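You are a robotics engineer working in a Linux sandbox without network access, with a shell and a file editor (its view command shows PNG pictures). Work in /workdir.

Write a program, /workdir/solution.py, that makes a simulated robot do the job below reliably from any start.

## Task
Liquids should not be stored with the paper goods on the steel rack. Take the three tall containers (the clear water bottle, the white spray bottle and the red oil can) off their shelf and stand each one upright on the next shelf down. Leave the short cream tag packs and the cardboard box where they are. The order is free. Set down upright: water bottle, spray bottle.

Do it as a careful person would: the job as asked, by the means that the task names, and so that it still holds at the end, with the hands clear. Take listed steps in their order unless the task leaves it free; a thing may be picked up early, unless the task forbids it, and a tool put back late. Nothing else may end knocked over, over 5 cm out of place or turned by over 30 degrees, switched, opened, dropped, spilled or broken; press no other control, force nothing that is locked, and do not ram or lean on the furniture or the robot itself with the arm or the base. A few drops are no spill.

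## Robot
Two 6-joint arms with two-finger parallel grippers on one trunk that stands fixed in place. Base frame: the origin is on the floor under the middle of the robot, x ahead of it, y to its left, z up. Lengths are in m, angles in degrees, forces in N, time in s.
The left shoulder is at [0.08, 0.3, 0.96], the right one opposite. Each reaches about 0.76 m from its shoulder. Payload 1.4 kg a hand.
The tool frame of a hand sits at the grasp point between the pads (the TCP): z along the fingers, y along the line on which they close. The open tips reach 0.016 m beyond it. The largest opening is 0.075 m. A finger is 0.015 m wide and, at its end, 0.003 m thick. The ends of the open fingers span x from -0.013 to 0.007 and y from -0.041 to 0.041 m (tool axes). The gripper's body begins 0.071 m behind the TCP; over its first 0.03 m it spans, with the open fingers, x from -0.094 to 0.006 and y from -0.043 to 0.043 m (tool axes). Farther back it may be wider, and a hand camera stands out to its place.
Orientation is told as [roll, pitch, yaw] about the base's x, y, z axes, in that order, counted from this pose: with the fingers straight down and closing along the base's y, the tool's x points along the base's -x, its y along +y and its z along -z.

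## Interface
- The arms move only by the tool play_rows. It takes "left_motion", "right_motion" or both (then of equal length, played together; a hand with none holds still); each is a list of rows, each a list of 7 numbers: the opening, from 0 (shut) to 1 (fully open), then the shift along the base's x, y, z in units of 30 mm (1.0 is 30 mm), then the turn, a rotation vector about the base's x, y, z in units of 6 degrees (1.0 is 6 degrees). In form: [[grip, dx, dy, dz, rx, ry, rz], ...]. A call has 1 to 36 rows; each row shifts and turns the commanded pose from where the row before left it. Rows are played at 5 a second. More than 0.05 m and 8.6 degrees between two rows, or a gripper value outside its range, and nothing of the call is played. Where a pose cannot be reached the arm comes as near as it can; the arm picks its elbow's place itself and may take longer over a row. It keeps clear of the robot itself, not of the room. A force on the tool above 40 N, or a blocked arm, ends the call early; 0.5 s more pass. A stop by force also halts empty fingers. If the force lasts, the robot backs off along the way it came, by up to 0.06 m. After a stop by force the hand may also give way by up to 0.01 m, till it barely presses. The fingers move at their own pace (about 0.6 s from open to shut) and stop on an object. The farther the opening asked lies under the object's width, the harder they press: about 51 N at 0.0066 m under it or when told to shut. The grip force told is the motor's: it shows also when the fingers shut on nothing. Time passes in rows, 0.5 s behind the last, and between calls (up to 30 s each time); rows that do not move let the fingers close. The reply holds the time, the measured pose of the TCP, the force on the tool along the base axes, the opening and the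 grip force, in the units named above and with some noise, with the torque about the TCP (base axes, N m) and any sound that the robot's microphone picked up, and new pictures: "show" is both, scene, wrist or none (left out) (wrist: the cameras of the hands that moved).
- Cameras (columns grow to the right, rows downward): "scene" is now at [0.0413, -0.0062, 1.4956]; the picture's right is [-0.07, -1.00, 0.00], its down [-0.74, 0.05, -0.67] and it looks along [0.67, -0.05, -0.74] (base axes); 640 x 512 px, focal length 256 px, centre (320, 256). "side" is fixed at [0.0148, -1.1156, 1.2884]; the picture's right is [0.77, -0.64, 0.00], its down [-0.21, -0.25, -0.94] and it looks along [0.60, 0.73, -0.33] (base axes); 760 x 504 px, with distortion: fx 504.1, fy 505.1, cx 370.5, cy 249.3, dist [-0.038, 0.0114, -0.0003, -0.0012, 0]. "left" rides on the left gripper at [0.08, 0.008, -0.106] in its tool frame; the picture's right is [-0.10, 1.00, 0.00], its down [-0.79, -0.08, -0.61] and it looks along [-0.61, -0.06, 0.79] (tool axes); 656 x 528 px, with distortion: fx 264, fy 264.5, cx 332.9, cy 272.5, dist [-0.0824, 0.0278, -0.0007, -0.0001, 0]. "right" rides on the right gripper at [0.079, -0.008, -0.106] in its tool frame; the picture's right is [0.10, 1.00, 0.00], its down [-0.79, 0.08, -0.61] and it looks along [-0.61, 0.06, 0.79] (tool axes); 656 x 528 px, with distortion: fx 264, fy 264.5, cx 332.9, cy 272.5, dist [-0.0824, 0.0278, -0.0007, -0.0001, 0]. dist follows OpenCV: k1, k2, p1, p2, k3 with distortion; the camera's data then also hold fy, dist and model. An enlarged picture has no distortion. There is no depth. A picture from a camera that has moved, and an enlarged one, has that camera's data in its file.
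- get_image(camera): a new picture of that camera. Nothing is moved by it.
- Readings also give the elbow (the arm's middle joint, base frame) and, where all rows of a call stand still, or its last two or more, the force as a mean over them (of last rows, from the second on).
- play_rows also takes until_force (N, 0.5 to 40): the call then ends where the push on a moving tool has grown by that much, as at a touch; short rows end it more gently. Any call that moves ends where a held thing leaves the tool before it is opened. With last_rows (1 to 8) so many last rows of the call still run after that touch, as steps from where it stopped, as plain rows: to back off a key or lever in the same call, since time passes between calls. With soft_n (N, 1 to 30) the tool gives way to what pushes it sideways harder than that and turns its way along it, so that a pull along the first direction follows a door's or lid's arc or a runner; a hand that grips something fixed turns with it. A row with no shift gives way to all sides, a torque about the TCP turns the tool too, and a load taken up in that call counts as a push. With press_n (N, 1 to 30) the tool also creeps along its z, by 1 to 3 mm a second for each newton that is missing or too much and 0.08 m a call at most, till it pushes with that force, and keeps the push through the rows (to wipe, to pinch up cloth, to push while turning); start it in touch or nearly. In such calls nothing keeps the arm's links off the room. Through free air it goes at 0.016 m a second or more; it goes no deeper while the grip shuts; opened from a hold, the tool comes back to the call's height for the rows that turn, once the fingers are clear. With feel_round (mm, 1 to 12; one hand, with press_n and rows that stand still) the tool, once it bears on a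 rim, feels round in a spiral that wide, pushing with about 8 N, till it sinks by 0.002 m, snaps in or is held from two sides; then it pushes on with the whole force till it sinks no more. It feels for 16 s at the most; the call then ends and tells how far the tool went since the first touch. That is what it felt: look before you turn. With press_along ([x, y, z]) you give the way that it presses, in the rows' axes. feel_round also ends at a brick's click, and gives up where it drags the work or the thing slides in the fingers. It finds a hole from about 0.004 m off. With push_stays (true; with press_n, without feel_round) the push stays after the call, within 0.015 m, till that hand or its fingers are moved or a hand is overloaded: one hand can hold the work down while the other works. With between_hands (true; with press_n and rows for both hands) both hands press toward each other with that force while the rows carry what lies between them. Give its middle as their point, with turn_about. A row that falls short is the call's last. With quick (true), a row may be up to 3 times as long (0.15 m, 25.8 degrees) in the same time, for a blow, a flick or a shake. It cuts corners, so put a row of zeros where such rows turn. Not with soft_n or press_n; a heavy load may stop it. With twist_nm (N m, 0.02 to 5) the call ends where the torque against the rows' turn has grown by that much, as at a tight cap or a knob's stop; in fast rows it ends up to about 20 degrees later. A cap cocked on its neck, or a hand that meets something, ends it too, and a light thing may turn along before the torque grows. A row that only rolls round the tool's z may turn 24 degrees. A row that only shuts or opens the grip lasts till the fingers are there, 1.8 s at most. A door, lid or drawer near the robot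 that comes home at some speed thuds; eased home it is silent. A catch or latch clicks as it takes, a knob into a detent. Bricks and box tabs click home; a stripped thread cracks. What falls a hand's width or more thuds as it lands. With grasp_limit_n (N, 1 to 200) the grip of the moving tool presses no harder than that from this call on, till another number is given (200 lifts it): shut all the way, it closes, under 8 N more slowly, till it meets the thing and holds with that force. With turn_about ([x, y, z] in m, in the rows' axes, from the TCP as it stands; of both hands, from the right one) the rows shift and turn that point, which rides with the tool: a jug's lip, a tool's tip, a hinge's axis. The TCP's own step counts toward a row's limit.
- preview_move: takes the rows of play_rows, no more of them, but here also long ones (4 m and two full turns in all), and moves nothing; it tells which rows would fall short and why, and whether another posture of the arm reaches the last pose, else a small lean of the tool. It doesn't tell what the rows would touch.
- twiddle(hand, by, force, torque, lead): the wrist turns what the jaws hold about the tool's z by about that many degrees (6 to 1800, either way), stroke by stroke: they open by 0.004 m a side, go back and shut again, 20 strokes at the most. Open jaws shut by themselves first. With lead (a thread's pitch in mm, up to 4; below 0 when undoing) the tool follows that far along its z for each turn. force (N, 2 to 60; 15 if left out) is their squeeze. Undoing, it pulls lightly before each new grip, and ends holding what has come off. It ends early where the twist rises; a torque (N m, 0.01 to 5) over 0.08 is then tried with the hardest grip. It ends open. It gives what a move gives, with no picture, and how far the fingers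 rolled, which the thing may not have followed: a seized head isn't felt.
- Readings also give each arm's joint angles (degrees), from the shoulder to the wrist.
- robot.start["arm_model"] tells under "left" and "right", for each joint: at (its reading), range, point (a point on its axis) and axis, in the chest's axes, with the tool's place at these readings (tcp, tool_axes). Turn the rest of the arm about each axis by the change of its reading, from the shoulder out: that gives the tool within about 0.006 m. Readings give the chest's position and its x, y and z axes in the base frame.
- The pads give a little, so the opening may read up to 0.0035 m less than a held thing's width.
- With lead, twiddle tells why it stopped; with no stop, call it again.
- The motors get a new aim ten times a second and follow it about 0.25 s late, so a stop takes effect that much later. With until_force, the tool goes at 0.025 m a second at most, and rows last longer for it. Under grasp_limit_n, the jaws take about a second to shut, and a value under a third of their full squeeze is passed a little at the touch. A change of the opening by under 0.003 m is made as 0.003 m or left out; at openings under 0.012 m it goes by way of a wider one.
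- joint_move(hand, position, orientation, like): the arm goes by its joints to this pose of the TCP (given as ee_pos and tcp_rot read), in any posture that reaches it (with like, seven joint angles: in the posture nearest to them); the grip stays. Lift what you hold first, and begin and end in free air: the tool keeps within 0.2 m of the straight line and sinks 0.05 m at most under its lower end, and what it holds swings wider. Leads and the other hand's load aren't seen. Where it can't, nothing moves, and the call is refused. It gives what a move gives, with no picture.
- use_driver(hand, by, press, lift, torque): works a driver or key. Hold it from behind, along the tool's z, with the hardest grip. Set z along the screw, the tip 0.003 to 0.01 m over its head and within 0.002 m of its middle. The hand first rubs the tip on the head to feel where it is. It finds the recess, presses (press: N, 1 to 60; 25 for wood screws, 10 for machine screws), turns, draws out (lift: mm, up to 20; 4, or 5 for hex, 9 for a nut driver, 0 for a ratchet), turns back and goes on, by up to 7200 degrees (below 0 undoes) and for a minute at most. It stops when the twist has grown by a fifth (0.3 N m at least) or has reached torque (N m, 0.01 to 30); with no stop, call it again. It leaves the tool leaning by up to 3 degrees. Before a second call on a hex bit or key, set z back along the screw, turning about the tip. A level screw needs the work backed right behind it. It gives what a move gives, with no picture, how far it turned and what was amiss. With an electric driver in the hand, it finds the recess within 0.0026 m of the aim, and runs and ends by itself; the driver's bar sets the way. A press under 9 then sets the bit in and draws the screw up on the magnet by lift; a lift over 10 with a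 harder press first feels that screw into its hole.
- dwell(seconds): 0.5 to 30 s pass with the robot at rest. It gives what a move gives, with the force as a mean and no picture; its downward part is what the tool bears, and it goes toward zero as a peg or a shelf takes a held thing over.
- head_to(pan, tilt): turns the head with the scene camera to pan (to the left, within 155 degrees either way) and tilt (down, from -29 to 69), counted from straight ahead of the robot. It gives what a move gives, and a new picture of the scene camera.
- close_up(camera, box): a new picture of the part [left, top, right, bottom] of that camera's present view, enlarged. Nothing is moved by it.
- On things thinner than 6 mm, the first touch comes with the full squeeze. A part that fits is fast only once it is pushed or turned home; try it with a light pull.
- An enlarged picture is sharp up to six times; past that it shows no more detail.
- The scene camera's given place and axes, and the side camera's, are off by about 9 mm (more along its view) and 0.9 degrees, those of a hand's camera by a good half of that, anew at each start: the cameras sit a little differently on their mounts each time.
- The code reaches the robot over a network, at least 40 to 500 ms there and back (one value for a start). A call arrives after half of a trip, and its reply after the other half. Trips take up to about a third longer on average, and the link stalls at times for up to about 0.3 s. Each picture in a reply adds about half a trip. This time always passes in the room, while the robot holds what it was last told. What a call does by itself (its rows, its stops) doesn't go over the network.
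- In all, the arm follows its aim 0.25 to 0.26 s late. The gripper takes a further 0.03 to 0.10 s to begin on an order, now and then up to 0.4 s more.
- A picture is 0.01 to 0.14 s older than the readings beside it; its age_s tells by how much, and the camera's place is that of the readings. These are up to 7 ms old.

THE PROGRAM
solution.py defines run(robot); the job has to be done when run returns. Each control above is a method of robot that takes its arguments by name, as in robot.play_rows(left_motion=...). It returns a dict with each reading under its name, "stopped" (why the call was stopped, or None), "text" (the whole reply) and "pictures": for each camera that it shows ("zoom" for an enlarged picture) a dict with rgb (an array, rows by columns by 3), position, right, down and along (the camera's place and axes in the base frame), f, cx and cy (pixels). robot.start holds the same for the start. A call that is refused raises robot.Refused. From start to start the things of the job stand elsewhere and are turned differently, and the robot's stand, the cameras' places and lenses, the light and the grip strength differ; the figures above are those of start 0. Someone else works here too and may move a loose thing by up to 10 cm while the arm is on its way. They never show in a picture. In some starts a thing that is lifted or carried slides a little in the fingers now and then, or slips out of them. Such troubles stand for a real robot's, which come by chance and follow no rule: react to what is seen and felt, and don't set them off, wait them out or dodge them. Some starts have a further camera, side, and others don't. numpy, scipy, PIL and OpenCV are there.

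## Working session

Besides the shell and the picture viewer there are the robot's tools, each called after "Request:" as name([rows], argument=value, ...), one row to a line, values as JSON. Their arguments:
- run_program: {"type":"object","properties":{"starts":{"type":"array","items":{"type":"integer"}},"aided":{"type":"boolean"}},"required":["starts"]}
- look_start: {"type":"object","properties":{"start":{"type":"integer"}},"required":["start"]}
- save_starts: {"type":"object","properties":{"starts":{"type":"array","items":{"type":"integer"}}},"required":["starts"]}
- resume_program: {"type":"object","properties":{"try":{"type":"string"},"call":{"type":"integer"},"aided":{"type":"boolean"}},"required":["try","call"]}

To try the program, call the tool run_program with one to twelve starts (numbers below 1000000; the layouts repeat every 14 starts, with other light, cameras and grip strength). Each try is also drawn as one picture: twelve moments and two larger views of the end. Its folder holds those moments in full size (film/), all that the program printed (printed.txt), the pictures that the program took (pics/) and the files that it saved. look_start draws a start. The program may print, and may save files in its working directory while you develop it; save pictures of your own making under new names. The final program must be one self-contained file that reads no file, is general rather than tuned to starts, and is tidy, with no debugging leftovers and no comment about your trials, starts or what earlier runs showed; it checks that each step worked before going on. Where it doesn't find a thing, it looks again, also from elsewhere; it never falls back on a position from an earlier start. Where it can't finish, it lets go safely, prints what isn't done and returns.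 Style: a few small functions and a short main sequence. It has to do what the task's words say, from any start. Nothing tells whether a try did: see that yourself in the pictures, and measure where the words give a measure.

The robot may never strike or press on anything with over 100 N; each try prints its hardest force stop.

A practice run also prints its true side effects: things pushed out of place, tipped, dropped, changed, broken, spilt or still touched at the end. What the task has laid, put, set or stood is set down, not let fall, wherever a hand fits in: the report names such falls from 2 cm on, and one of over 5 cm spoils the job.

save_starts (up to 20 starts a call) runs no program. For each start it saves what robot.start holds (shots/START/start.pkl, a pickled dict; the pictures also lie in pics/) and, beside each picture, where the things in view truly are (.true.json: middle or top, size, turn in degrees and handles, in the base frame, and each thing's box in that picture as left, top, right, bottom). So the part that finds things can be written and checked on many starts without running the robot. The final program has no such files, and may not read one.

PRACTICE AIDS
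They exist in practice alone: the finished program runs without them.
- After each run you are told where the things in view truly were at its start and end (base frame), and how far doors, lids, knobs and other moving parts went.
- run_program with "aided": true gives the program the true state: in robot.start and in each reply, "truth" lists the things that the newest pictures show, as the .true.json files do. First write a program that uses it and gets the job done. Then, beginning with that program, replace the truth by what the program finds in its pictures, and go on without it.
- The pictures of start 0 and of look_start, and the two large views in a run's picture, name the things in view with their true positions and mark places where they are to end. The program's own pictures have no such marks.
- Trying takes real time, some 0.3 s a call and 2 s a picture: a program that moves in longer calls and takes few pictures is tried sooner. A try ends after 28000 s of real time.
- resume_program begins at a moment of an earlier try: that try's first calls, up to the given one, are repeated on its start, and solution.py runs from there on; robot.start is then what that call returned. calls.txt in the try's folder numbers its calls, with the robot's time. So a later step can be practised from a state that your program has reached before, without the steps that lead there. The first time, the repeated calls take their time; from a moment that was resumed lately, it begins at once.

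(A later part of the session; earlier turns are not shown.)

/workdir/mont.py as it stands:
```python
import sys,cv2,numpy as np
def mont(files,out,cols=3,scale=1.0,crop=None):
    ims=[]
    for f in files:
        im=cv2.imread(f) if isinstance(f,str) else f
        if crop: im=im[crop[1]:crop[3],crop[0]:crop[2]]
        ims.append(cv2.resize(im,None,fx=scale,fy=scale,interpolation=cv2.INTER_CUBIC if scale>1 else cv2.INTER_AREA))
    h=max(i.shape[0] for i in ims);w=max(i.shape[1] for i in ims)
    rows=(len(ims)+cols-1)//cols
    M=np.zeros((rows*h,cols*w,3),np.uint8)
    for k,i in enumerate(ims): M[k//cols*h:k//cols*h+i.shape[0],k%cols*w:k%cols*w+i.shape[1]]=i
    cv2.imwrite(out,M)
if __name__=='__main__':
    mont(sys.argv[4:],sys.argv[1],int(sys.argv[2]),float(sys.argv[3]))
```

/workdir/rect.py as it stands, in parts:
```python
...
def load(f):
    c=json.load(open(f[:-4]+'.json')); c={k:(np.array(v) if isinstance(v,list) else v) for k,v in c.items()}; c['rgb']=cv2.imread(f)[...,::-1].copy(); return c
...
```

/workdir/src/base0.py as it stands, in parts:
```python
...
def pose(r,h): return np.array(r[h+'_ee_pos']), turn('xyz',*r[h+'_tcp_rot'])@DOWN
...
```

View /workdir/v/a.png

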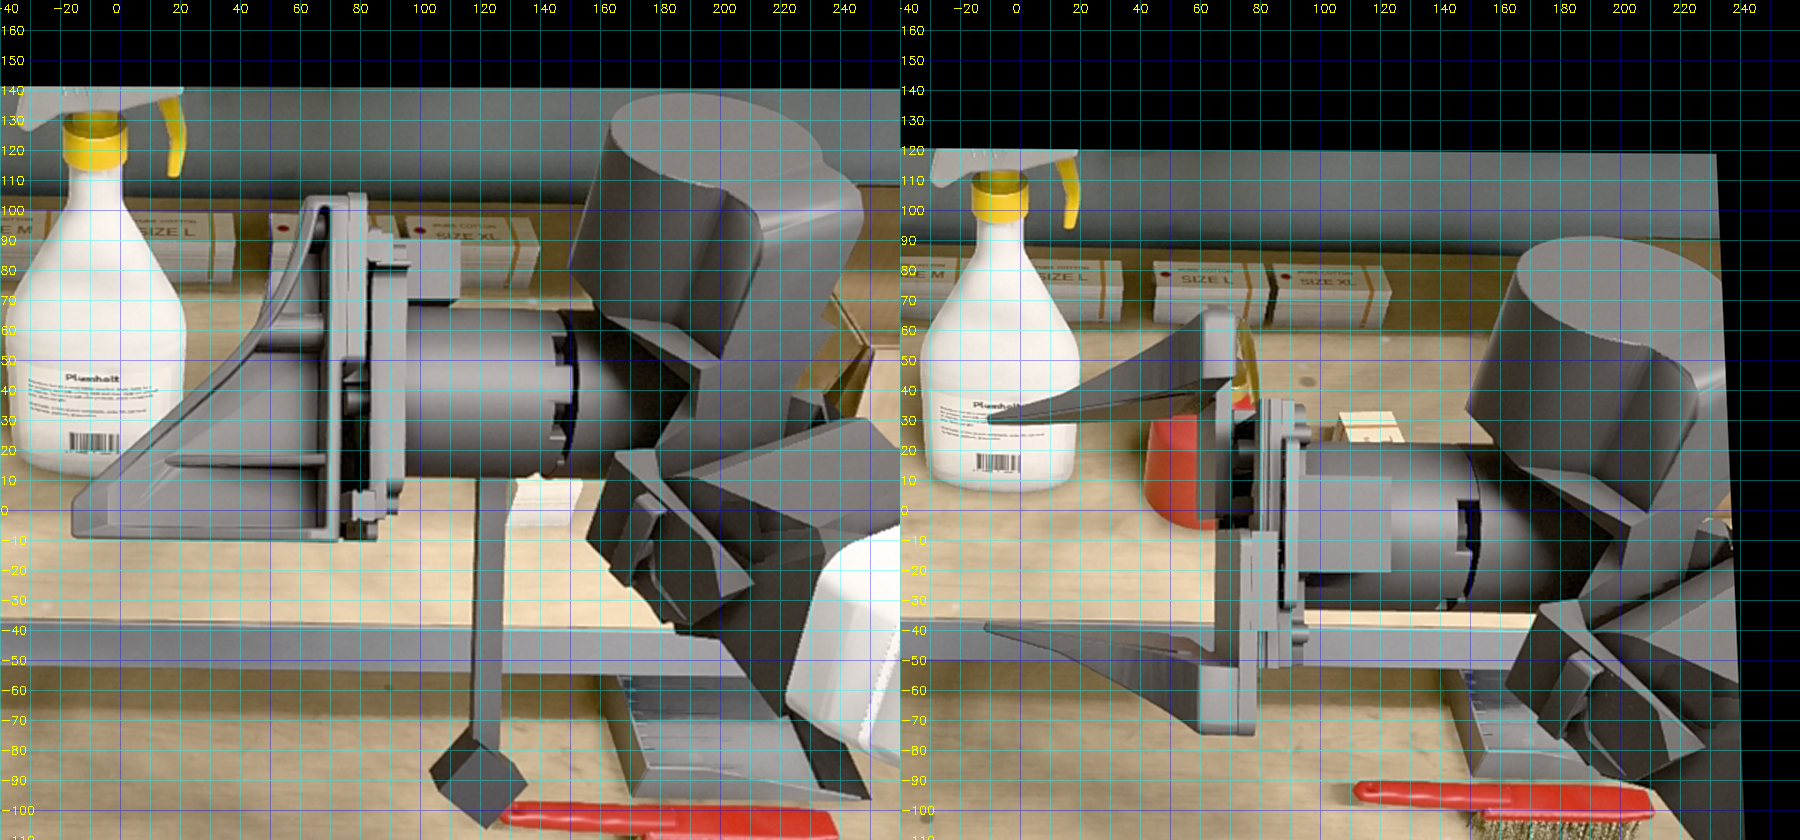

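```bash
cd /workdir; cat > ov.py <<'E'
from rect import *
from mont import mont
def projd(P,c):
    d=P-c['position']; z=d@c['along']; x=d@c['right']/z; y=d@c['down']/z
    if 'dist' in c:
        k1,k2,p1,p2,_=c['dist']; r=x*x+y*y; g=1+k1*r+k2*r*r; x,y=x*g+2*p1*x*y+p2*(r+2*x*x),y*g+p1*(r+2*y*y)+2*p2*x*y
    return np.stack([c['cx']+c['f']*x,c['cy']+c.get('fy',c['f'])*y],-1)
def line(im,c,a,b,col,s):
    P=np.linspace(a,b,60); P=P[(P-c['position'])@c['along']>.05]
    if len(P)>1:
      for q in (projd(P,c)*s).astype(int): cv2.circle(im,tuple(q),1,col,-1)
out=[]
for st,cam,yc in [(0,'scene',-.15),(7,'side',-.15),(12,'scene',-.1),(2,'side',-.15)]:
    c=load(f'shots/{st}/pics/000_{cam}.png'); s=1.3
    im=cv2.resize(c['rgb'][...,::-1],None,fx=s,fy=s,interpolation=cv2.INTER_CUBIC)
    for z in (.524,.948,1.372):
        for dz,col in((0,(0,0,255)),(-.05,(0,255,0))):
            line(im,c,[.5,yc-.56,z+dz],[.5,yc+.56,z+dz],col,s)
            for y in (-.56,.56): line(im,c,[.5,yc+y,z+dz],[.93,yc+y,z+dz],col,s)
    for y in (-.56,.56,-.52,.52): line(im,c,[.5,yc+y,0],[.5,yc+y,1.6],(255,255,0),s)
    for z in (.893,.843):
        line(im,c,[.19,-.42,z],[.19,.42,z],(0,255,255),s)
        for y in (-.42,.42): line(im,c,[-.1,y,z],[.19,y,z],(0,255,255),s)
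    out.append(im)
mont(out,'v/a.png',2)
E
python3 ov.py
```

```text
(no output)
```

View /workdir/v/a.png

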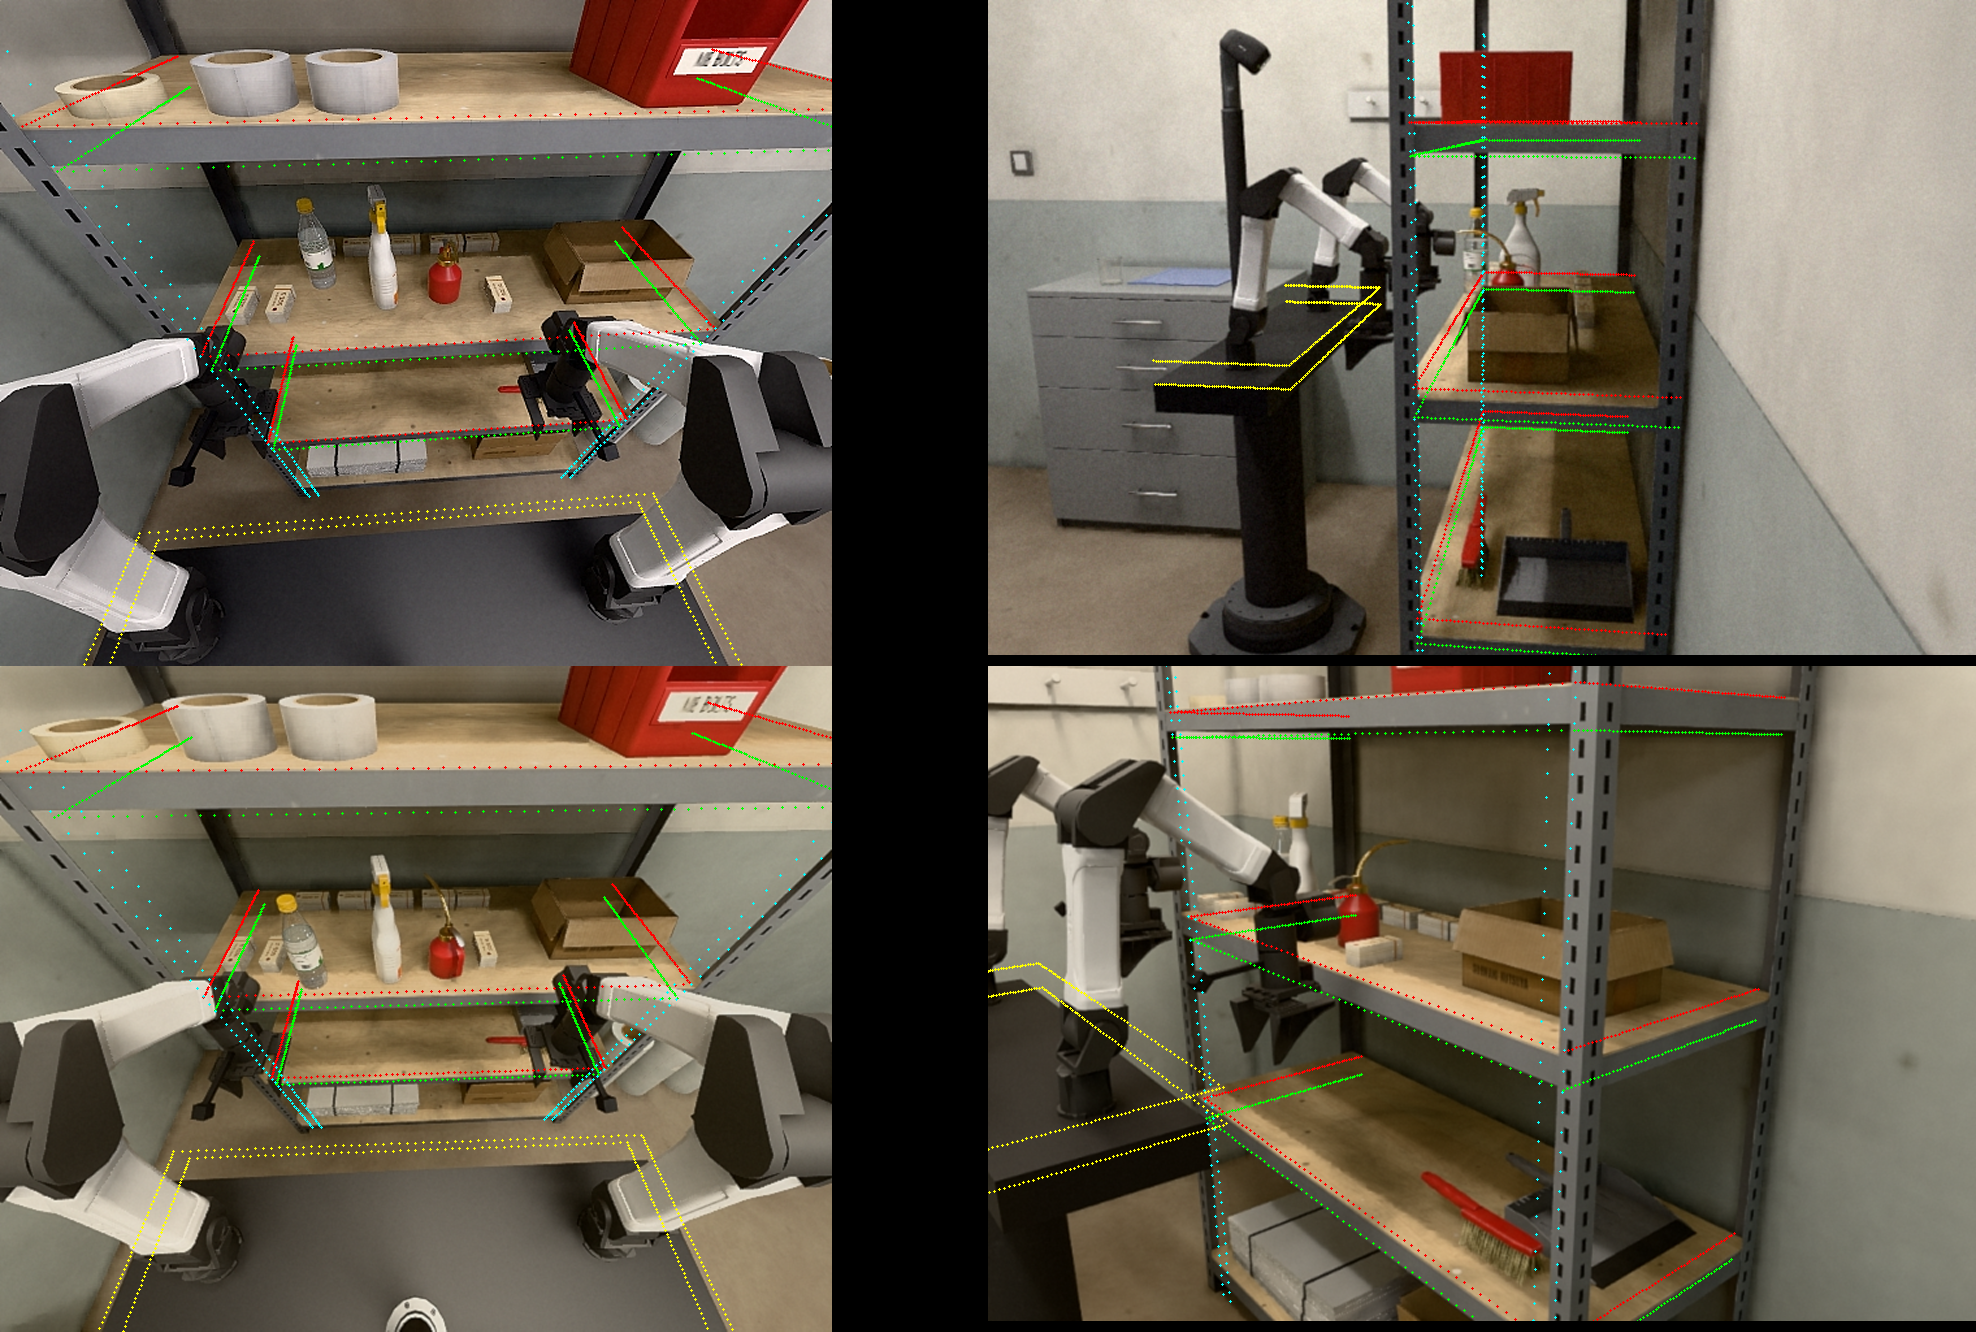

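```bash
cd /workdir; cat > src/a_geom.py <<'E'
"""Move the water bottle, the spray bottle and the oil can one shelf down, upright.

The head camera finds the rack and the containers by fitting their shapes to colour edges. A planner picks
the hand, the grasp and a clear way; the hand camera guides the fingers and watches what they hold.

Lengths are in metres and angles in degrees; the shapes are written in millimetres. A hand pose is
(x, y, z, yaw, pitch, roll): with all angles zero the fingers point ahead and the camera hangs below them.
"""
from dataclasses import dataclass, replace
from itertools import product

import cv2
import numpy as np
from scipy import ndimage
from scipy.optimize import least_squares
from scipy.spatial import ConvexHull, cKDTree
from scipy.spatial.transform import Rotation

UPPER, LOWER, ROOF = 0.948, 0.524, 1.372        # tops of the rack's shelves
BEAM, RACK_WIDTH, RACK_DEPTH = 0.045, 1.13, 0.44
FULL_OPEN = 0.075
SIDE = {"left": 1, "right": -1}
UP = np.array([0.0, 0.0, 1.0])
LEVEL = np.array([[0.0, 0, 1], [0, 1, 0], [-1, 0, 0]])


# ---------------------------------------------------------------- geometry

def turn(axes, angles):
    return Rotation.from_euler(axes, angles, degrees=True).as_matrix()


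def heading(yaw):
    return np.array([np.cos(np.radians(yaw)), np.sin(np.radians(yaw)), 0.0])


def tool_axes(pose):
    return turn("ZYX", pose[..., 3:]) @ LEVEL


def tool_pose(position, axes):
    return np.r_[position, Rotation.from_matrix(axes @ LEVEL.T).as_euler("ZYX", degrees=True)]


def shifted(pose, shift):
    return pose + np.r_[shift, 0, 0, 0]


def backed(pose, distance):
    """The pose drawn back along the fingers."""
    return shifted(pose, -distance * tool_axes(pose)[:, 2])


def span(step):
    """The size of a step between hand poses; a degree counts as 4 mm."""
    return np.maximum(np.linalg.norm(step[..., :3], axis=-1), 0.004 * np.linalg.norm(step[..., 3:], axis=-1))


def resample(corners, gap):
    legs = [np.linspace(a, b, int(span(b - a) / gap) + 2)[1:] for a, b in zip(corners, corners[1:])]
    return np.vstack([corners[0], *legs])


# ---------------------------------------------------------------- shapes: lists of (colour, corners of a convex piece)

def lathe(colour, *rings, squareness=2.0):
    """Slabs between rings (z, radius) or (z, half length, half width)."""
    angle = np.linspace(0, 2 * np.pi, 32, endpoint=False)
    unit = np.c_[np.cos(angle), np.sin(angle)]
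    unit /= np.linalg.norm(unit, squareness, axis=1, keepdims=True)
    loops = [np.c_[unit * (ring[1], ring[-1]), np.full(32, ring[0])] / 1000 for ring in rings]
    return [(colour, np.vstack(pair)) for pair in zip(loops, loops[1:])]


def strip(colour, *knots):
    """A bent bar in the x-z plane through knots (x, z, half thickness, half width)."""
    knots = np.array(knots, float)
    along = np.gradient(knots[:, :2], axis=0)
    across = along[:, ::-1] * (-1, 1) / np.linalg.norm(along, axis=1, keepdims=True)
    section = ((1, 0.45), (0.45, 1), (-0.45, 1), (-1, 0.45), (-1, -0.45), (-0.45, -1), (0.45, -1), (1, -0.45))
    loops = [np.array([(x + a * t * n[0], b * w, z + a * t * n[1]) for a, b in section]) / 1000
             for (x, z, t, w), n in zip(knots, across)]
    return [(colour, np.vstack(pair)) for pair in zip(loops, loops[1:])]


def slab(colour, half_width, *outline):
    """A convex outline in the x-z plane with a thickness."""
    return [(colour, np.array([(x, y, z) for x, z in outline for y in (-half_width, half_width)]) / 1000)]


def skin(pieces, gap):
    """Points about `gap` apart on the faces of the pieces."""
    points = []
    for _, corners in pieces:
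        for face in corners[ConvexHull(corners).simplices]:
            n = int(2 * np.ptp(face, axis=0).max() / gap) + 1
            i, j = np.triu_indices(n + 1)
            points.append(np.c_[i, j - i, n - j] @ face / n)
    points = np.vstack(points)
    points = points[np.argsort(-np.linalg.norm(points - points.mean(0), axis=1))]
    return points[np.unique(np.round(points / gap), axis=0, return_index=True)[1]]


def gripper(opening):
    """Fingers and palm in the tool's axes."""
    blade = [(x, y, 16) for x in (7, -6) for y in (0, 3)] + [(x, y, -58) for x in (7, -66) for y in (2, 25)]
    root = [(x, y, z) for x, z in ((-55, -44), (-94, -58), (-94, -72), (7, -72), (7, -58)) for y in (3, 25)]
    fingers = [("black", (np.array(part) / 1000 + (0, opening / 2, 0)) * (1, side, 1))
               for side in (1, -1) for part in (blade, root)]
    return fingers + slab("black", 45, (7, -62), (-94, -62), (-94, -94), (7, -94))


class Kind:
    """A container: a body round its upright axis, limbs that the fingers must miss, and ways to grip it."""

    def __init__(self, name, body, limbs, grips, pitch):
        self.name, self.pieces, self.grips, self.pitch = name, body + limbs, grips, pitch
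        self.dense, self.sparse = skin(self.pieces, 0.005), skin(self.pieces, 0.025)
        self.limbs = cKDTree(skin(limbs, 0.002)) if limbs else None


@dataclass(frozen=True)
class Grip:
    height: float       # of the grasp point on the container's axis
    width: float        # of the container there
    opening: float      # of the fingers on the way in
    depth: float        # how far the grasp point goes past the axis


WATER = Kind("water bottle",
             lathe("clear", (0, 26), (6, 32), (57, 32)) + lathe("green", (57, 32), (61, 32))
             + lathe("white", (61, 32), (107, 32)) + lathe("green", (107, 32), (109, 32))
             + lathe("clear", (109, 32), (136, 32), (190, 13), (197, 13)) + lathe("yellow", (197, 16), (216, 16)),
             [], [Grip(0.115, 0.064, FULL_OPEN, 0.006)], pitch=18)
SPRAY = Kind("spray bottle",
             lathe("white", (0, 47, 24), (7, 52, 29), (100, 52, 29), (115, 48, 27), squareness=2.8)
             + lathe("white", (115, 48, 27), (150, 30, 19), (178, 14.5), (186, 13.5), (208, 13.5), squareness=2.2)
             + lathe("yellow", (208, 16.5), (229, 16.5)) + lathe("yellow", (229, 11), (241, 11)),
             slab("white", 12, (-46, 250), (-46, 270), (22, 270), (31, 260), (36, 241), (-14, 241))
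             + slab("white", 12, (16, 241), (36, 241), (39, 232), (34, 226))
             + slab("yellow", 8, (-59, 251), (-59, 267), (-46, 267), (-46, 251))
             + strip("yellow", (-37, 247, 4.5, 6.5), (-44, 220, 4, 6.5), (-42, 200, 3, 6.5)),
             [Grip(0.188, 0.027, opening, depth) for opening, depth in ((0.06, 0.0), (0.06, -0.005))], pitch=5)
OIL = Kind("oil can",
           lathe("red", (0, 39), (66, 39), (71, 37.5), (96, 17)) + lathe("brass", (96, 19), (109, 19), (112, 8), (128, 8)),
           strip("brass", (0, 128, 4.5, 4.5), (-10, 148, 4.3, 4.3), (-25, 165, 4, 4), (-50, 178, 3.5, 3.5),
                 (-80, 183, 3, 3), (-118, 182, 2.2, 2.2))
           + strip("steel", (9, 125, 1, 6), (30, 129, 1, 7), (45, 126, 1, 7), (61, 117, 1, 7))
           + strip("red", (20, 104, 1.3, 8), (52, 100, 1.3, 8), (62, 93, 1.3, 8), (64, 85, 1.3, 8), (64, 35, 1.3, 8),
                   (60, 25, 1.3, 8), (39, 13, 1.3, 8)),
           [Grip(0.104, 0.038, opening, depth) for opening, depth in ((0.066, 0.0), (0.066, -0.005))], pitch=22)
KINDS = (WATER, SPRAY, OIL)


@dataclass(frozen=True, eq=False)
class Thing:
    """A container at a place: `foot` is the middle of its base, `axes` its turn."""
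    kind: Kind
    foot: np.ndarray
    axes: np.ndarray

    def at(self, points):
        return points @ self.axes.T + self.foot

    def moved(self, shift, axes):
        return Thing(self.kind, axes @ self.foot + shift, axes @ self.axes)

    def seen_from(self, position, axes):
        return self.moved(-position @ axes, axes.T)

    @property
    def lean(self):
        return np.degrees(np.arccos(np.clip(self.axes[2, 2], -1, 1)))

    @property
    def yaw(self):
        return np.degrees(np.arctan2(self.axes[1, 0], self.axes[0, 0]))

E
cat > src/b_plan.py <<'E'

# ---------------------------------------------------------------- the arm and the room it has

def posture(side, poses):
    """For hand poses: the degrees left to the nearest joint limit, and balls (centres, radii) round the arm."""
    axes = tool_axes(poses)
    root = np.array([0.06, 0.3 * SIDE[side], 0.96])
    wrist = poses[:, :3] - axes @ (0.044, 0, 0.1663)
    offset = wrist - root
    swing = np.arctan2(offset[:, 1], offset[:, 0])
    out = np.c_[np.cos(swing), np.sin(swing), 0 * swing]
    ahead, sink = np.sum(axes[:, :, 2] * out, 1), -axes[:, 2, 2]
    dip = np.arctan2(sink, ahead)
    link = out * np.cos(dip)[:, None] - UP * np.sin(dip)[:, None]
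    top = out * np.sin(dip)[:, None] + UP * np.cos(dip)[:, None]
    shoulder, hinge = root + 0.02 * out, wrist - 0.074 * link
    far, high = np.sum((hinge - shoulder) * out, 1), (hinge - shoulder)[:, 2]
    reach = np.hypot(far, high)
    lift = np.arctan2(far, high) - np.arccos(np.clip((0.264**2 + reach**2 - 0.2522**2) / (0.528 * reach), -1, 1))
    elbow = shoulder + 0.264 * (out * np.sin(lift)[:, None] + UP * np.cos(lift)[:, None])
    forearm = np.arctan2(far - 0.264 * np.sin(lift), high - 0.264 * np.cos(lift)) % (2 * np.pi) + 0.240
    spare = np.min([103 - np.abs(np.degrees(lift) - 15), 175 - np.degrees(forearm - lift), (0.513 - reach) * 500,
                    88 - np.abs(np.degrees(dip - forearm) + 90),
                    88 - np.degrees(np.arccos(np.clip(np.hypot(ahead, sink), 0, 1))),
                    118 - np.degrees(np.arccos(np.clip(-np.sum(axes[:, :, 0] * top, 1), -1, 1)))], axis=0)
    balls = [(elbow + share * (hinge - elbow) + 0.02 * (1 - share) * UP, 0.055 - 0.015 * share)
             for share in np.linspace(0, 1, 6)]
    balls += [(wrist - 0.037 * link, 0.036), (wrist, 0.032)]
    balls += [(wrist + rise * top + ahead * link, 0.03) for rise in (0.04, 0.062) for ahead in (0.012, -0.02)]
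    balls += [(poses[:, :3] + axes @ centre, radius) for *centre, radius in (
        (-0.044, 0, -0.11, 0.032), (-0.044, 0, -0.14, 0.03), (0.0, 0, -0.12, 0.009), (0.025, 0, -0.12, 0.009),
        (0.05, 0, -0.12, 0.009), (0.086, 0.008 * SIDE[side], -0.115, 0.019))]
    return spare, np.stack([centre for centre, _ in balls], 1), np.array([radius for _, radius in balls])


HAND_POINTS = skin(gripper(FULL_OPEN), 0.025)


class Room:
    """The distance to the nearest obstacle on a grid, as one arm has it."""
    CORNER, CELL, SIZE = np.array([0.0, -0.62, 0.44]), 0.007, (132, 178, 142)

    def __init__(self, side, boxes, points):
        self.side = side
        free = np.ones(self.SIZE, bool)
        for low, high in boxes:
            free[tuple(slice(a, b + 1) for a, b in zip(self.cells(np.array(low)), self.cells(np.array(high))))] = False
        free[tuple(self.cells(points).T)] = False
        self.distance = (self.CELL * ndimage.distance_transform_edt(free)).astype(np.float32)

    def cells(self, points):
        return np.clip(((points - self.CORNER) / self.CELL + 0.5).astype(int), 0, np.array(self.SIZE) - 1)

    def gap(self, points):
        cells = self.cells(points)
        return self.distance[cells[..., 0], cells[..., 1], cells[..., 2]]

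    def clearance(self, poses, load=None):
        """For each pose, the least gap of arm, hand and load (points in the tool's axes); joint limits count too."""
        spare, centres, radii = posture(self.side, poses)
        riders = HAND_POINTS if load is None else np.vstack([HAND_POINTS, load])
        points = riders @ tool_axes(poses).transpose(0, 2, 1) + poses[:, None, :3]
        return np.min([self.gap(points).min(1), (self.gap(centres) - radii).min(1), 0.008 + 0.003 * spare], axis=0)


def crowding(clearance, wanted=0.04):
    return np.maximum(0, 1 - clearance / wanted) ** 2


def route(room, start, goal, guesses, load=None, tries=500):
    """A short, roomy way from start to goal, improved from the best of some guessed lists of corners.

    Returns its cost, its least clearance and its corners.
    """
    def cost(corners):
        poses = resample([start, *corners, goal], 0.02)
        clearance = room.clearance(poses, load)
        steps = span(np.diff(poses, axis=0))
        tilt = 0 if load is None else np.abs(np.array(corners)[:, 4:] - (start[4:] + goal[4:]) / 2).sum()
        return steps @ (1 + 30 * crowding(clearance[1:])) + 2 * crowding(clearance.min(), 0.025) + 0.01 * tilt

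    costs = [cost(corners) for corners in guesses]
    least, best = min(costs), np.array(guesses[int(np.argmin(costs))], float)
    chance = np.random.default_rng(0)
    for _ in range(tries):
        step = chance.normal(size=6) * (0.025, 0.04, 0.025, 10, 4, 0) * (chance.random(6) < 0.5) * chance.choice((0.4, 1.5))
        first = chance.integers(len(best))
        trial = best.copy()
        trial[first:first + chance.integers(1, 3)] += step
        if (price := cost(trial)) < least:
            least, best = price, trial
    corners = np.array([start, *best, goal])
    return least, room.clearance(resample(corners, 0.008), load).min(), corners


def limb_gap(thing, grip, pose):
    """The least gap between the hand and the container's limbs while the hand comes in and shuts."""
    if thing.kind.limbs is None:
        return 1.0
    wide, shut = grip_points(grip)
    points = np.vstack([shut] + [wide - (0, 0, back) for back in (0, 0.012, 0.025, 0.04, 0.06, 0.08)])
    hand = thing.seen_from(pose[:3], tool_axes(pose))
    return min(0.02, thing.kind.limbs.query((points - hand.foot) @ hand.axes, distance_upper_bound=0.02)[0].min())


_grip_points = {}
def grip_points(grip):
    if grip not in _grip_points:
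        _grip_points[grip] = skin(gripper(grip.opening), 0.005), skin(gripper(grip.width), 0.005)
    return _grip_points[grip]


def grasp_pose(thing, grip, yaw, pitch):
    return np.r_[thing.at(UP * grip.height) + grip.depth * heading(yaw), yaw, pitch, 0]

E
cat src/a_geom.py src/b_plan.py > lib.py; cat > t1.py <<'E'
from lib import *
import time
np.set_printoptions(linewidth=250,precision=3,suppress=True)
print(len(HAND_POINTS),[(len(k.dense),len(k.sparse)) for k in KINDS])
for kind,pitches,grips in ((OIL,(0,10,15,20,30),[Grip(.104,.038,o,d) for o,d in ((.066,0),(.056,-.006))]),(SPRAY,(-5,5,15),[Grip(h,.027,o,d) for h,o,d in ((.188,.06,0),(.186,.06,-.006),(.182,.06,-.006))])):
    t=Thing(kind,np.zeros(3),np.eye(3))
    print(kind.name,'          ',np.arange(0,181,10))
    for g in grips:
        print(g)
        for p in pitches:
            t0=time.time()
            print('  pitch %3d       '%p,'['+' '.join('%3d'%(1000*limb_gap(t,g,grasp_pose(t,g,y,p))) for y in range(0,181,10)),'%.2f'%(time.time()-t0))
E
time python3 t1.py
```

```text
80 [(2615, 79), (3629, 120), (2319, 74)]
oil can            [  0  10  20  30  40  50  60  70  80  90 100 110 120 130 140 150 160 170 180]
Grip(height=0.104, width=0.038, opening=0.066, depth=0)
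  pitch   0        [  0   0   0   0   0   0   0   0   0   0   0   0   0   0   0   0   0   1   1 0.13
  pitch  10        [  0   0   0   0   0   0   0   0   0   0   0   0   0   0   0   0   0   0   0 0.07
  pitch  15        [  0   0   0   0   0   0   0   0   0   0   0   0   0   0   0   0   0   0   0 0.07
  pitch  20        [  0   0   0   0   0   0   0   0   0   0   0   0   0   0   0   0   0   0   1 0.07
  pitch  30        [  0   0   0   0   0   0   0   0   0   0   0   0   0   0   0   0   0   6   7 0.08
Grip(height=0.104, width=0.038, opening=0.056, depth=-0.006)
  pitch   0        [  0   0   0   0   0   1   0   0   0   0   0   0   0   0   0   0   0   4   5 0.13
  pitch  10        [  0   0   0   0   0   0   0   0   0   0   0   0   0   0   0   0   0   4   5 0.06
  pitch  15        [  0   0   0   0   0   0   0   1   0   0   0   0   0   0   0   0   0   4   4 0.07
  pitch  20        [  0   0   0   0   0   0   0   0   0   0   0   0   0   0   0   0   1   4   5 0.07
  pitch  30        [  0   0   0   0   0   0   0   0   0   0   0   0   0   0   0   0   0   5  10 0.08
spray bottle            [  0  10  20  30  40  50  60  70  80  90 100 110 120 130 140 150 160 170 180]
Grip(height=0.188, width=0.027, opening=0.06, depth=0)
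  pitch  -5        [  8   1   0   0   0   0   0   0   0   1   3   4   3   1   1   1   1   0   3 0.13
  pitch   5        [  0   0   0   0   0   0   0   0   0   0   2   0   0   0   0   0   0   0   3 0.06
  pitch  15        [  0   0   0   0   0   0   0   0   0   0   0   0   0   0   0   0   0   0   3 0.07
Grip(height=0.186, width=0.027, opening=0.06, depth=-0.006)
  pitch  -5        [  8   1   1   0   0   0   0   0   0   3   5   8   7   5   5   5   5   5   6 0.11
  pitch   5        [  2   0   0   0   0   0   0   0   0   1   4   3   1   0   0   0   0   0   3 0.05
  pitch  15        [  0   0   0   0   0   0   0   0   0   1   1   0   0   0   0   0   0   0   2 0.06
Grip(height=0.182, width=0.027, opening=0.06, depth=-0.006)
  pitch  -5        [  8   1   0   0   0   0   0   0   0   3   6  10  10   8   7   8   8   7   8 0.11
  pitch   5        [  2   0   0   0   0   0   0   0   0   2   5   5   3   1   0   0   0   0   3 0.05
  pitch  15        [  0   0   0   0   0   0   0   0   0   1   2   0   0   0   0   0   0   0   3 0.06
real	0m2.946s
user	0m2.772s
sys	0m0.185s
```

```bash
cd /workdir; python3 - <<'E'
s=open('src/a_geom.py').read()
a=s.index('    blade = ['); b=s.index('    fingers = [')
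s=s[:a]+'''    blade = [(x, y, 16) for x in (7, -6) for y in (0, 3)] + [(x, y, -62) for x in (7, -74) for y in (2.5, 25)]
    root = [(x, y, z) for x, z in ((-52, -37), (-94, -54), (-94, -71), (7, -71), (7, -62)) for y in (2.5, 0.4 * -z)]
'''+s[b:]
s=s.replace('for y in (2.5, 0.4 * -z)]','for y in (2.5, 20)]')
open('src/a_geom.py','w').write(s)
E
cat src/a_geom.py src/b_plan.py > lib.py; cat > t1.py <<'E'
from lib import *
import functools
np.set_printoptions(linewidth=250,precision=3,suppress=True)
@functools.cache
def gp(o): return skin(gripper(o),.003)
def tree(p): return cKDTree(skin(p,.0015))
def gap(tr,pt,yaw,p,o,w,back=(0,.01,.02,.03,.045,.06,.08),nose=None):
    pose=np.r_[pt,yaw,p,0]; R=tool_axes(pose)
    res=[]
    for P in (np.vstack([gp(o)-(0,0,b) for b in back]),gp(round(w,3))):
        if nose is not None: P=P[(P[:,2]<-.0615)|(np.abs(P[:,1])>.02)]
        res.append(min(.02,tr.query(P@R.T+pt,distance_upper_bound=.02)[0].min()))
    return '%2d/%-2d'%(1000*res[0],1000*res[1])
if __name__=='__main__':
  sl=tree(SPRAY.pieces[-5:]); trig=tree(SPRAY.pieces[-2:])
  print('spray rel     ',' '.join('%4d '%y for y in range(0,181,10)))
  for z,a,b in ((.186,.0135,.0135),(.172,.018,.0155),(.16,.0245,.0175),(.148,.031,.0195),(.125,.043,.025)):
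    for dep in (-.004,):
      for p in (-8,0,8):
        print('z %.3f p %3d '%(z,p),' '.join(gap(sl,UP*z+dep*heading(y),y,p,.075 if z<.18 else .06,2*np.hypot(a*heading(y)[1],b*heading(y)[0])) for y in range(0,181,10)))
  ol=tree(OIL.pieces[6:])
  print('oil cap rel   ',' '.join('%4d '%y for y in range(140,181,5)))
  for z in (.104,.107):
    for dep in (0,-.005):
      for p in (15,20,25,30):
        print('z %.3f dep %.3f p %3d '%(z,dep,p),' '.join(gap(ol,UP*z+dep*heading(y),y,p,.075,.038) for y in range(140,181,5)))
E
time python3 t1.py
```

```text
spray rel         0    10    20    30    40    50    60    70    80    90   100   110   120   130   140   150   160   170   180 
z 0.186 p  -8  16/8  14/0   8/0   3/0   0/0   0/0   0/5   0/11  0/15  2/17  4/12  6/8   9/6  10/4  10/3   9/4  10/4  14/4  19/4 
z 0.186 p   0   7/4   6/0   4/0   0/0   0/0   0/0   0/4   0/10  0/14  2/12  3/8   4/3   4/1   5/0   5/0   4/0   6/0  12/0  19/2 
z 0.186 p   8   0/0   0/0   0/0   0/0   0/0   0/0   0/1   0/7   0/12  1/8   1/3   0/0   0/0   0/0   0/0   1/0   7/0  12/0  19/2 
z 0.172 p  -8  18/10 18/2  17/0  11/0   5/0   1/0   0/2   0/7   3/11  7/15 11/19 15/20 18/17 20/16 20/15 20/16 20/16 20/15 20/16
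z 0.172 p   0   7/7   6/0   7/0   5/0   5/0   0/0   0/1   0/6   0/10  4/14  9/17 14/13 18/10 19/8  18/6  17/8  18/8  20/7  20/8 
z 0.172 p   8   0/0   0/0   0/0   0/0   0/0   0/0   0/0   0/5   0/9   1/12  7/10 11/6  12/3  13/0  12/0  11/0  15/0  17/0  19/5 
z 0.160 p  -8  20/12 20/5  18/1  12/0   8/0   7/3   7/5   9/9  13/13 17/18 20/20 20/20 20/20 20/20 20/20 20/20 20/20 20/20 20/20
z 0.160 p   0   7/7   6/3   7/0   9/0   6/0   2/0   2/0   4/4   8/9  13/14 18/19 20/20 20/17 20/14 20/13 20/13 20/13 20/12 20/13
z 0.160 p   8   1/1   0/0   0/0   0/0   0/0   0/0   0/0   0/0   3/4   9/10 14/16 14/12 14/7  15/4  14/5  13/4  15/3  15/2  17/8 
z 0.148 p  -8  20/17 20/11 20/10 17/9  15/10 15/12 16/15 19/19 20/20 20/20 20/20 20/20 20/20 20/20 20/20 20/20 20/20 20/20 20/20
z 0.148 p   0  12/12 12/7  13/3  13/2  10/3   9/5  10/9  13/13 17/17 20/20 20/20 20/20 20/20 20/20 20/19 20/19 20/19 20/17 20/17
z 0.148 p   8   0/0   0/0   0/0   1/0   2/0   2/0   4/1   6/6  11/11 17/17 20/20 16/15 15/10 17/9  17/9  14/8  14/7  14/6  15/10
z 0.125 p  -8  20/20 20/20 20/20 20/20 20/20 20/20 20/20 20/20 20/20 20/20 20/20 20/20 20/20 20/20 20/20 20/20 20/20 20/20 20/20
z 0.125 p   0  18/18 18/16 20/15 19/14 18/16 19/19 20/20 20/20 20/20 20/20 20/20 20/20 20/20 20/20 20/20 20/20 20/20 20/20 20/20
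z 0.125 p   8   5/5   5/5   7/7  10/7  10/7   9/10 11/13 16/18 20/20 20/20 20/20 20/20 20/20 18/18 16/16 15/15 14/14 14/13 16/16
oil cap rel     140   145   150   155   160   165   170   175   180 
z 0.104 dep 0.000 p  15   0/0   0/0   1/0   2/0   1/0   0/0   0/0   0/0   0/0 
z 0.104 dep 0.000 p  20   0/0   0/0   1/0   3/0   3/0   2/0   2/2   1/1   1/1 
z 0.104 dep 0.000 p  25   0/0   0/0   3/0   6/0   6/0   6/0   5/5   5/5   5/5 
z 0.104 dep 0.000 p  30   0/0   0/0   4/0   9/0   9/0   9/2   9/6   9/9   9/9 
z 0.104 dep -0.005 p  15   0/0   0/0   1/0   5/0   5/0   4/0   4/3   3/3   3/3 
z 0.104 dep -0.005 p  20   0/0   0/0   1/0   5/0   6/0   5/0   5/3   4/4   4/4 
z 0.104 dep -0.005 p  25   0/0   0/0   2/0   6/0   8/0   8/0   8/5   8/8   8/8 
z 0.104 dep -0.005 p  30   0/0   0/0   2/0   7/0  11/0  12/1  11/5  11/9  11/11
z 0.107 dep 0.000 p  15   0/0   0/0   1/0   3/0   2/0   1/0   1/1   1/1   1/1 
z 0.107 dep 0.000 p  20   0/0   0/0   2/0   5/0   5/0   5/0   4/4   4/4   4/4 
z 0.107 dep 0.000 p  25   0/0   0/0   4/0   8/0   8/0   8/1   8/5   8/8   8/8 
z 0.107 dep 0.000 p  30   0/0   2/0   5/0   9/0  12/0  12/2  11/6  11/10 11/11
z 0.107 dep -0.005 p  15   0/0   0/0   1/0   5/0   6/0   5/0   4/3   4/4   4/4 
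z 0.107 dep -0.005 p  20   0/0   0/0   1/0   5/0   8/0   7/0   7/4   7/7   7/7 
z 0.107 dep -0.005 p  25   0/0   0/0   2/0   6/0  11/0  11/1  11/5  10/9  10/10
z 0.107 dep -0.005 p  30   0/0   1/0   4/0   8/0  12/0  14/2  14/5  14/9  14/13
real	0m8.217s
user	0m8.001s
sys	0m0.185s
```

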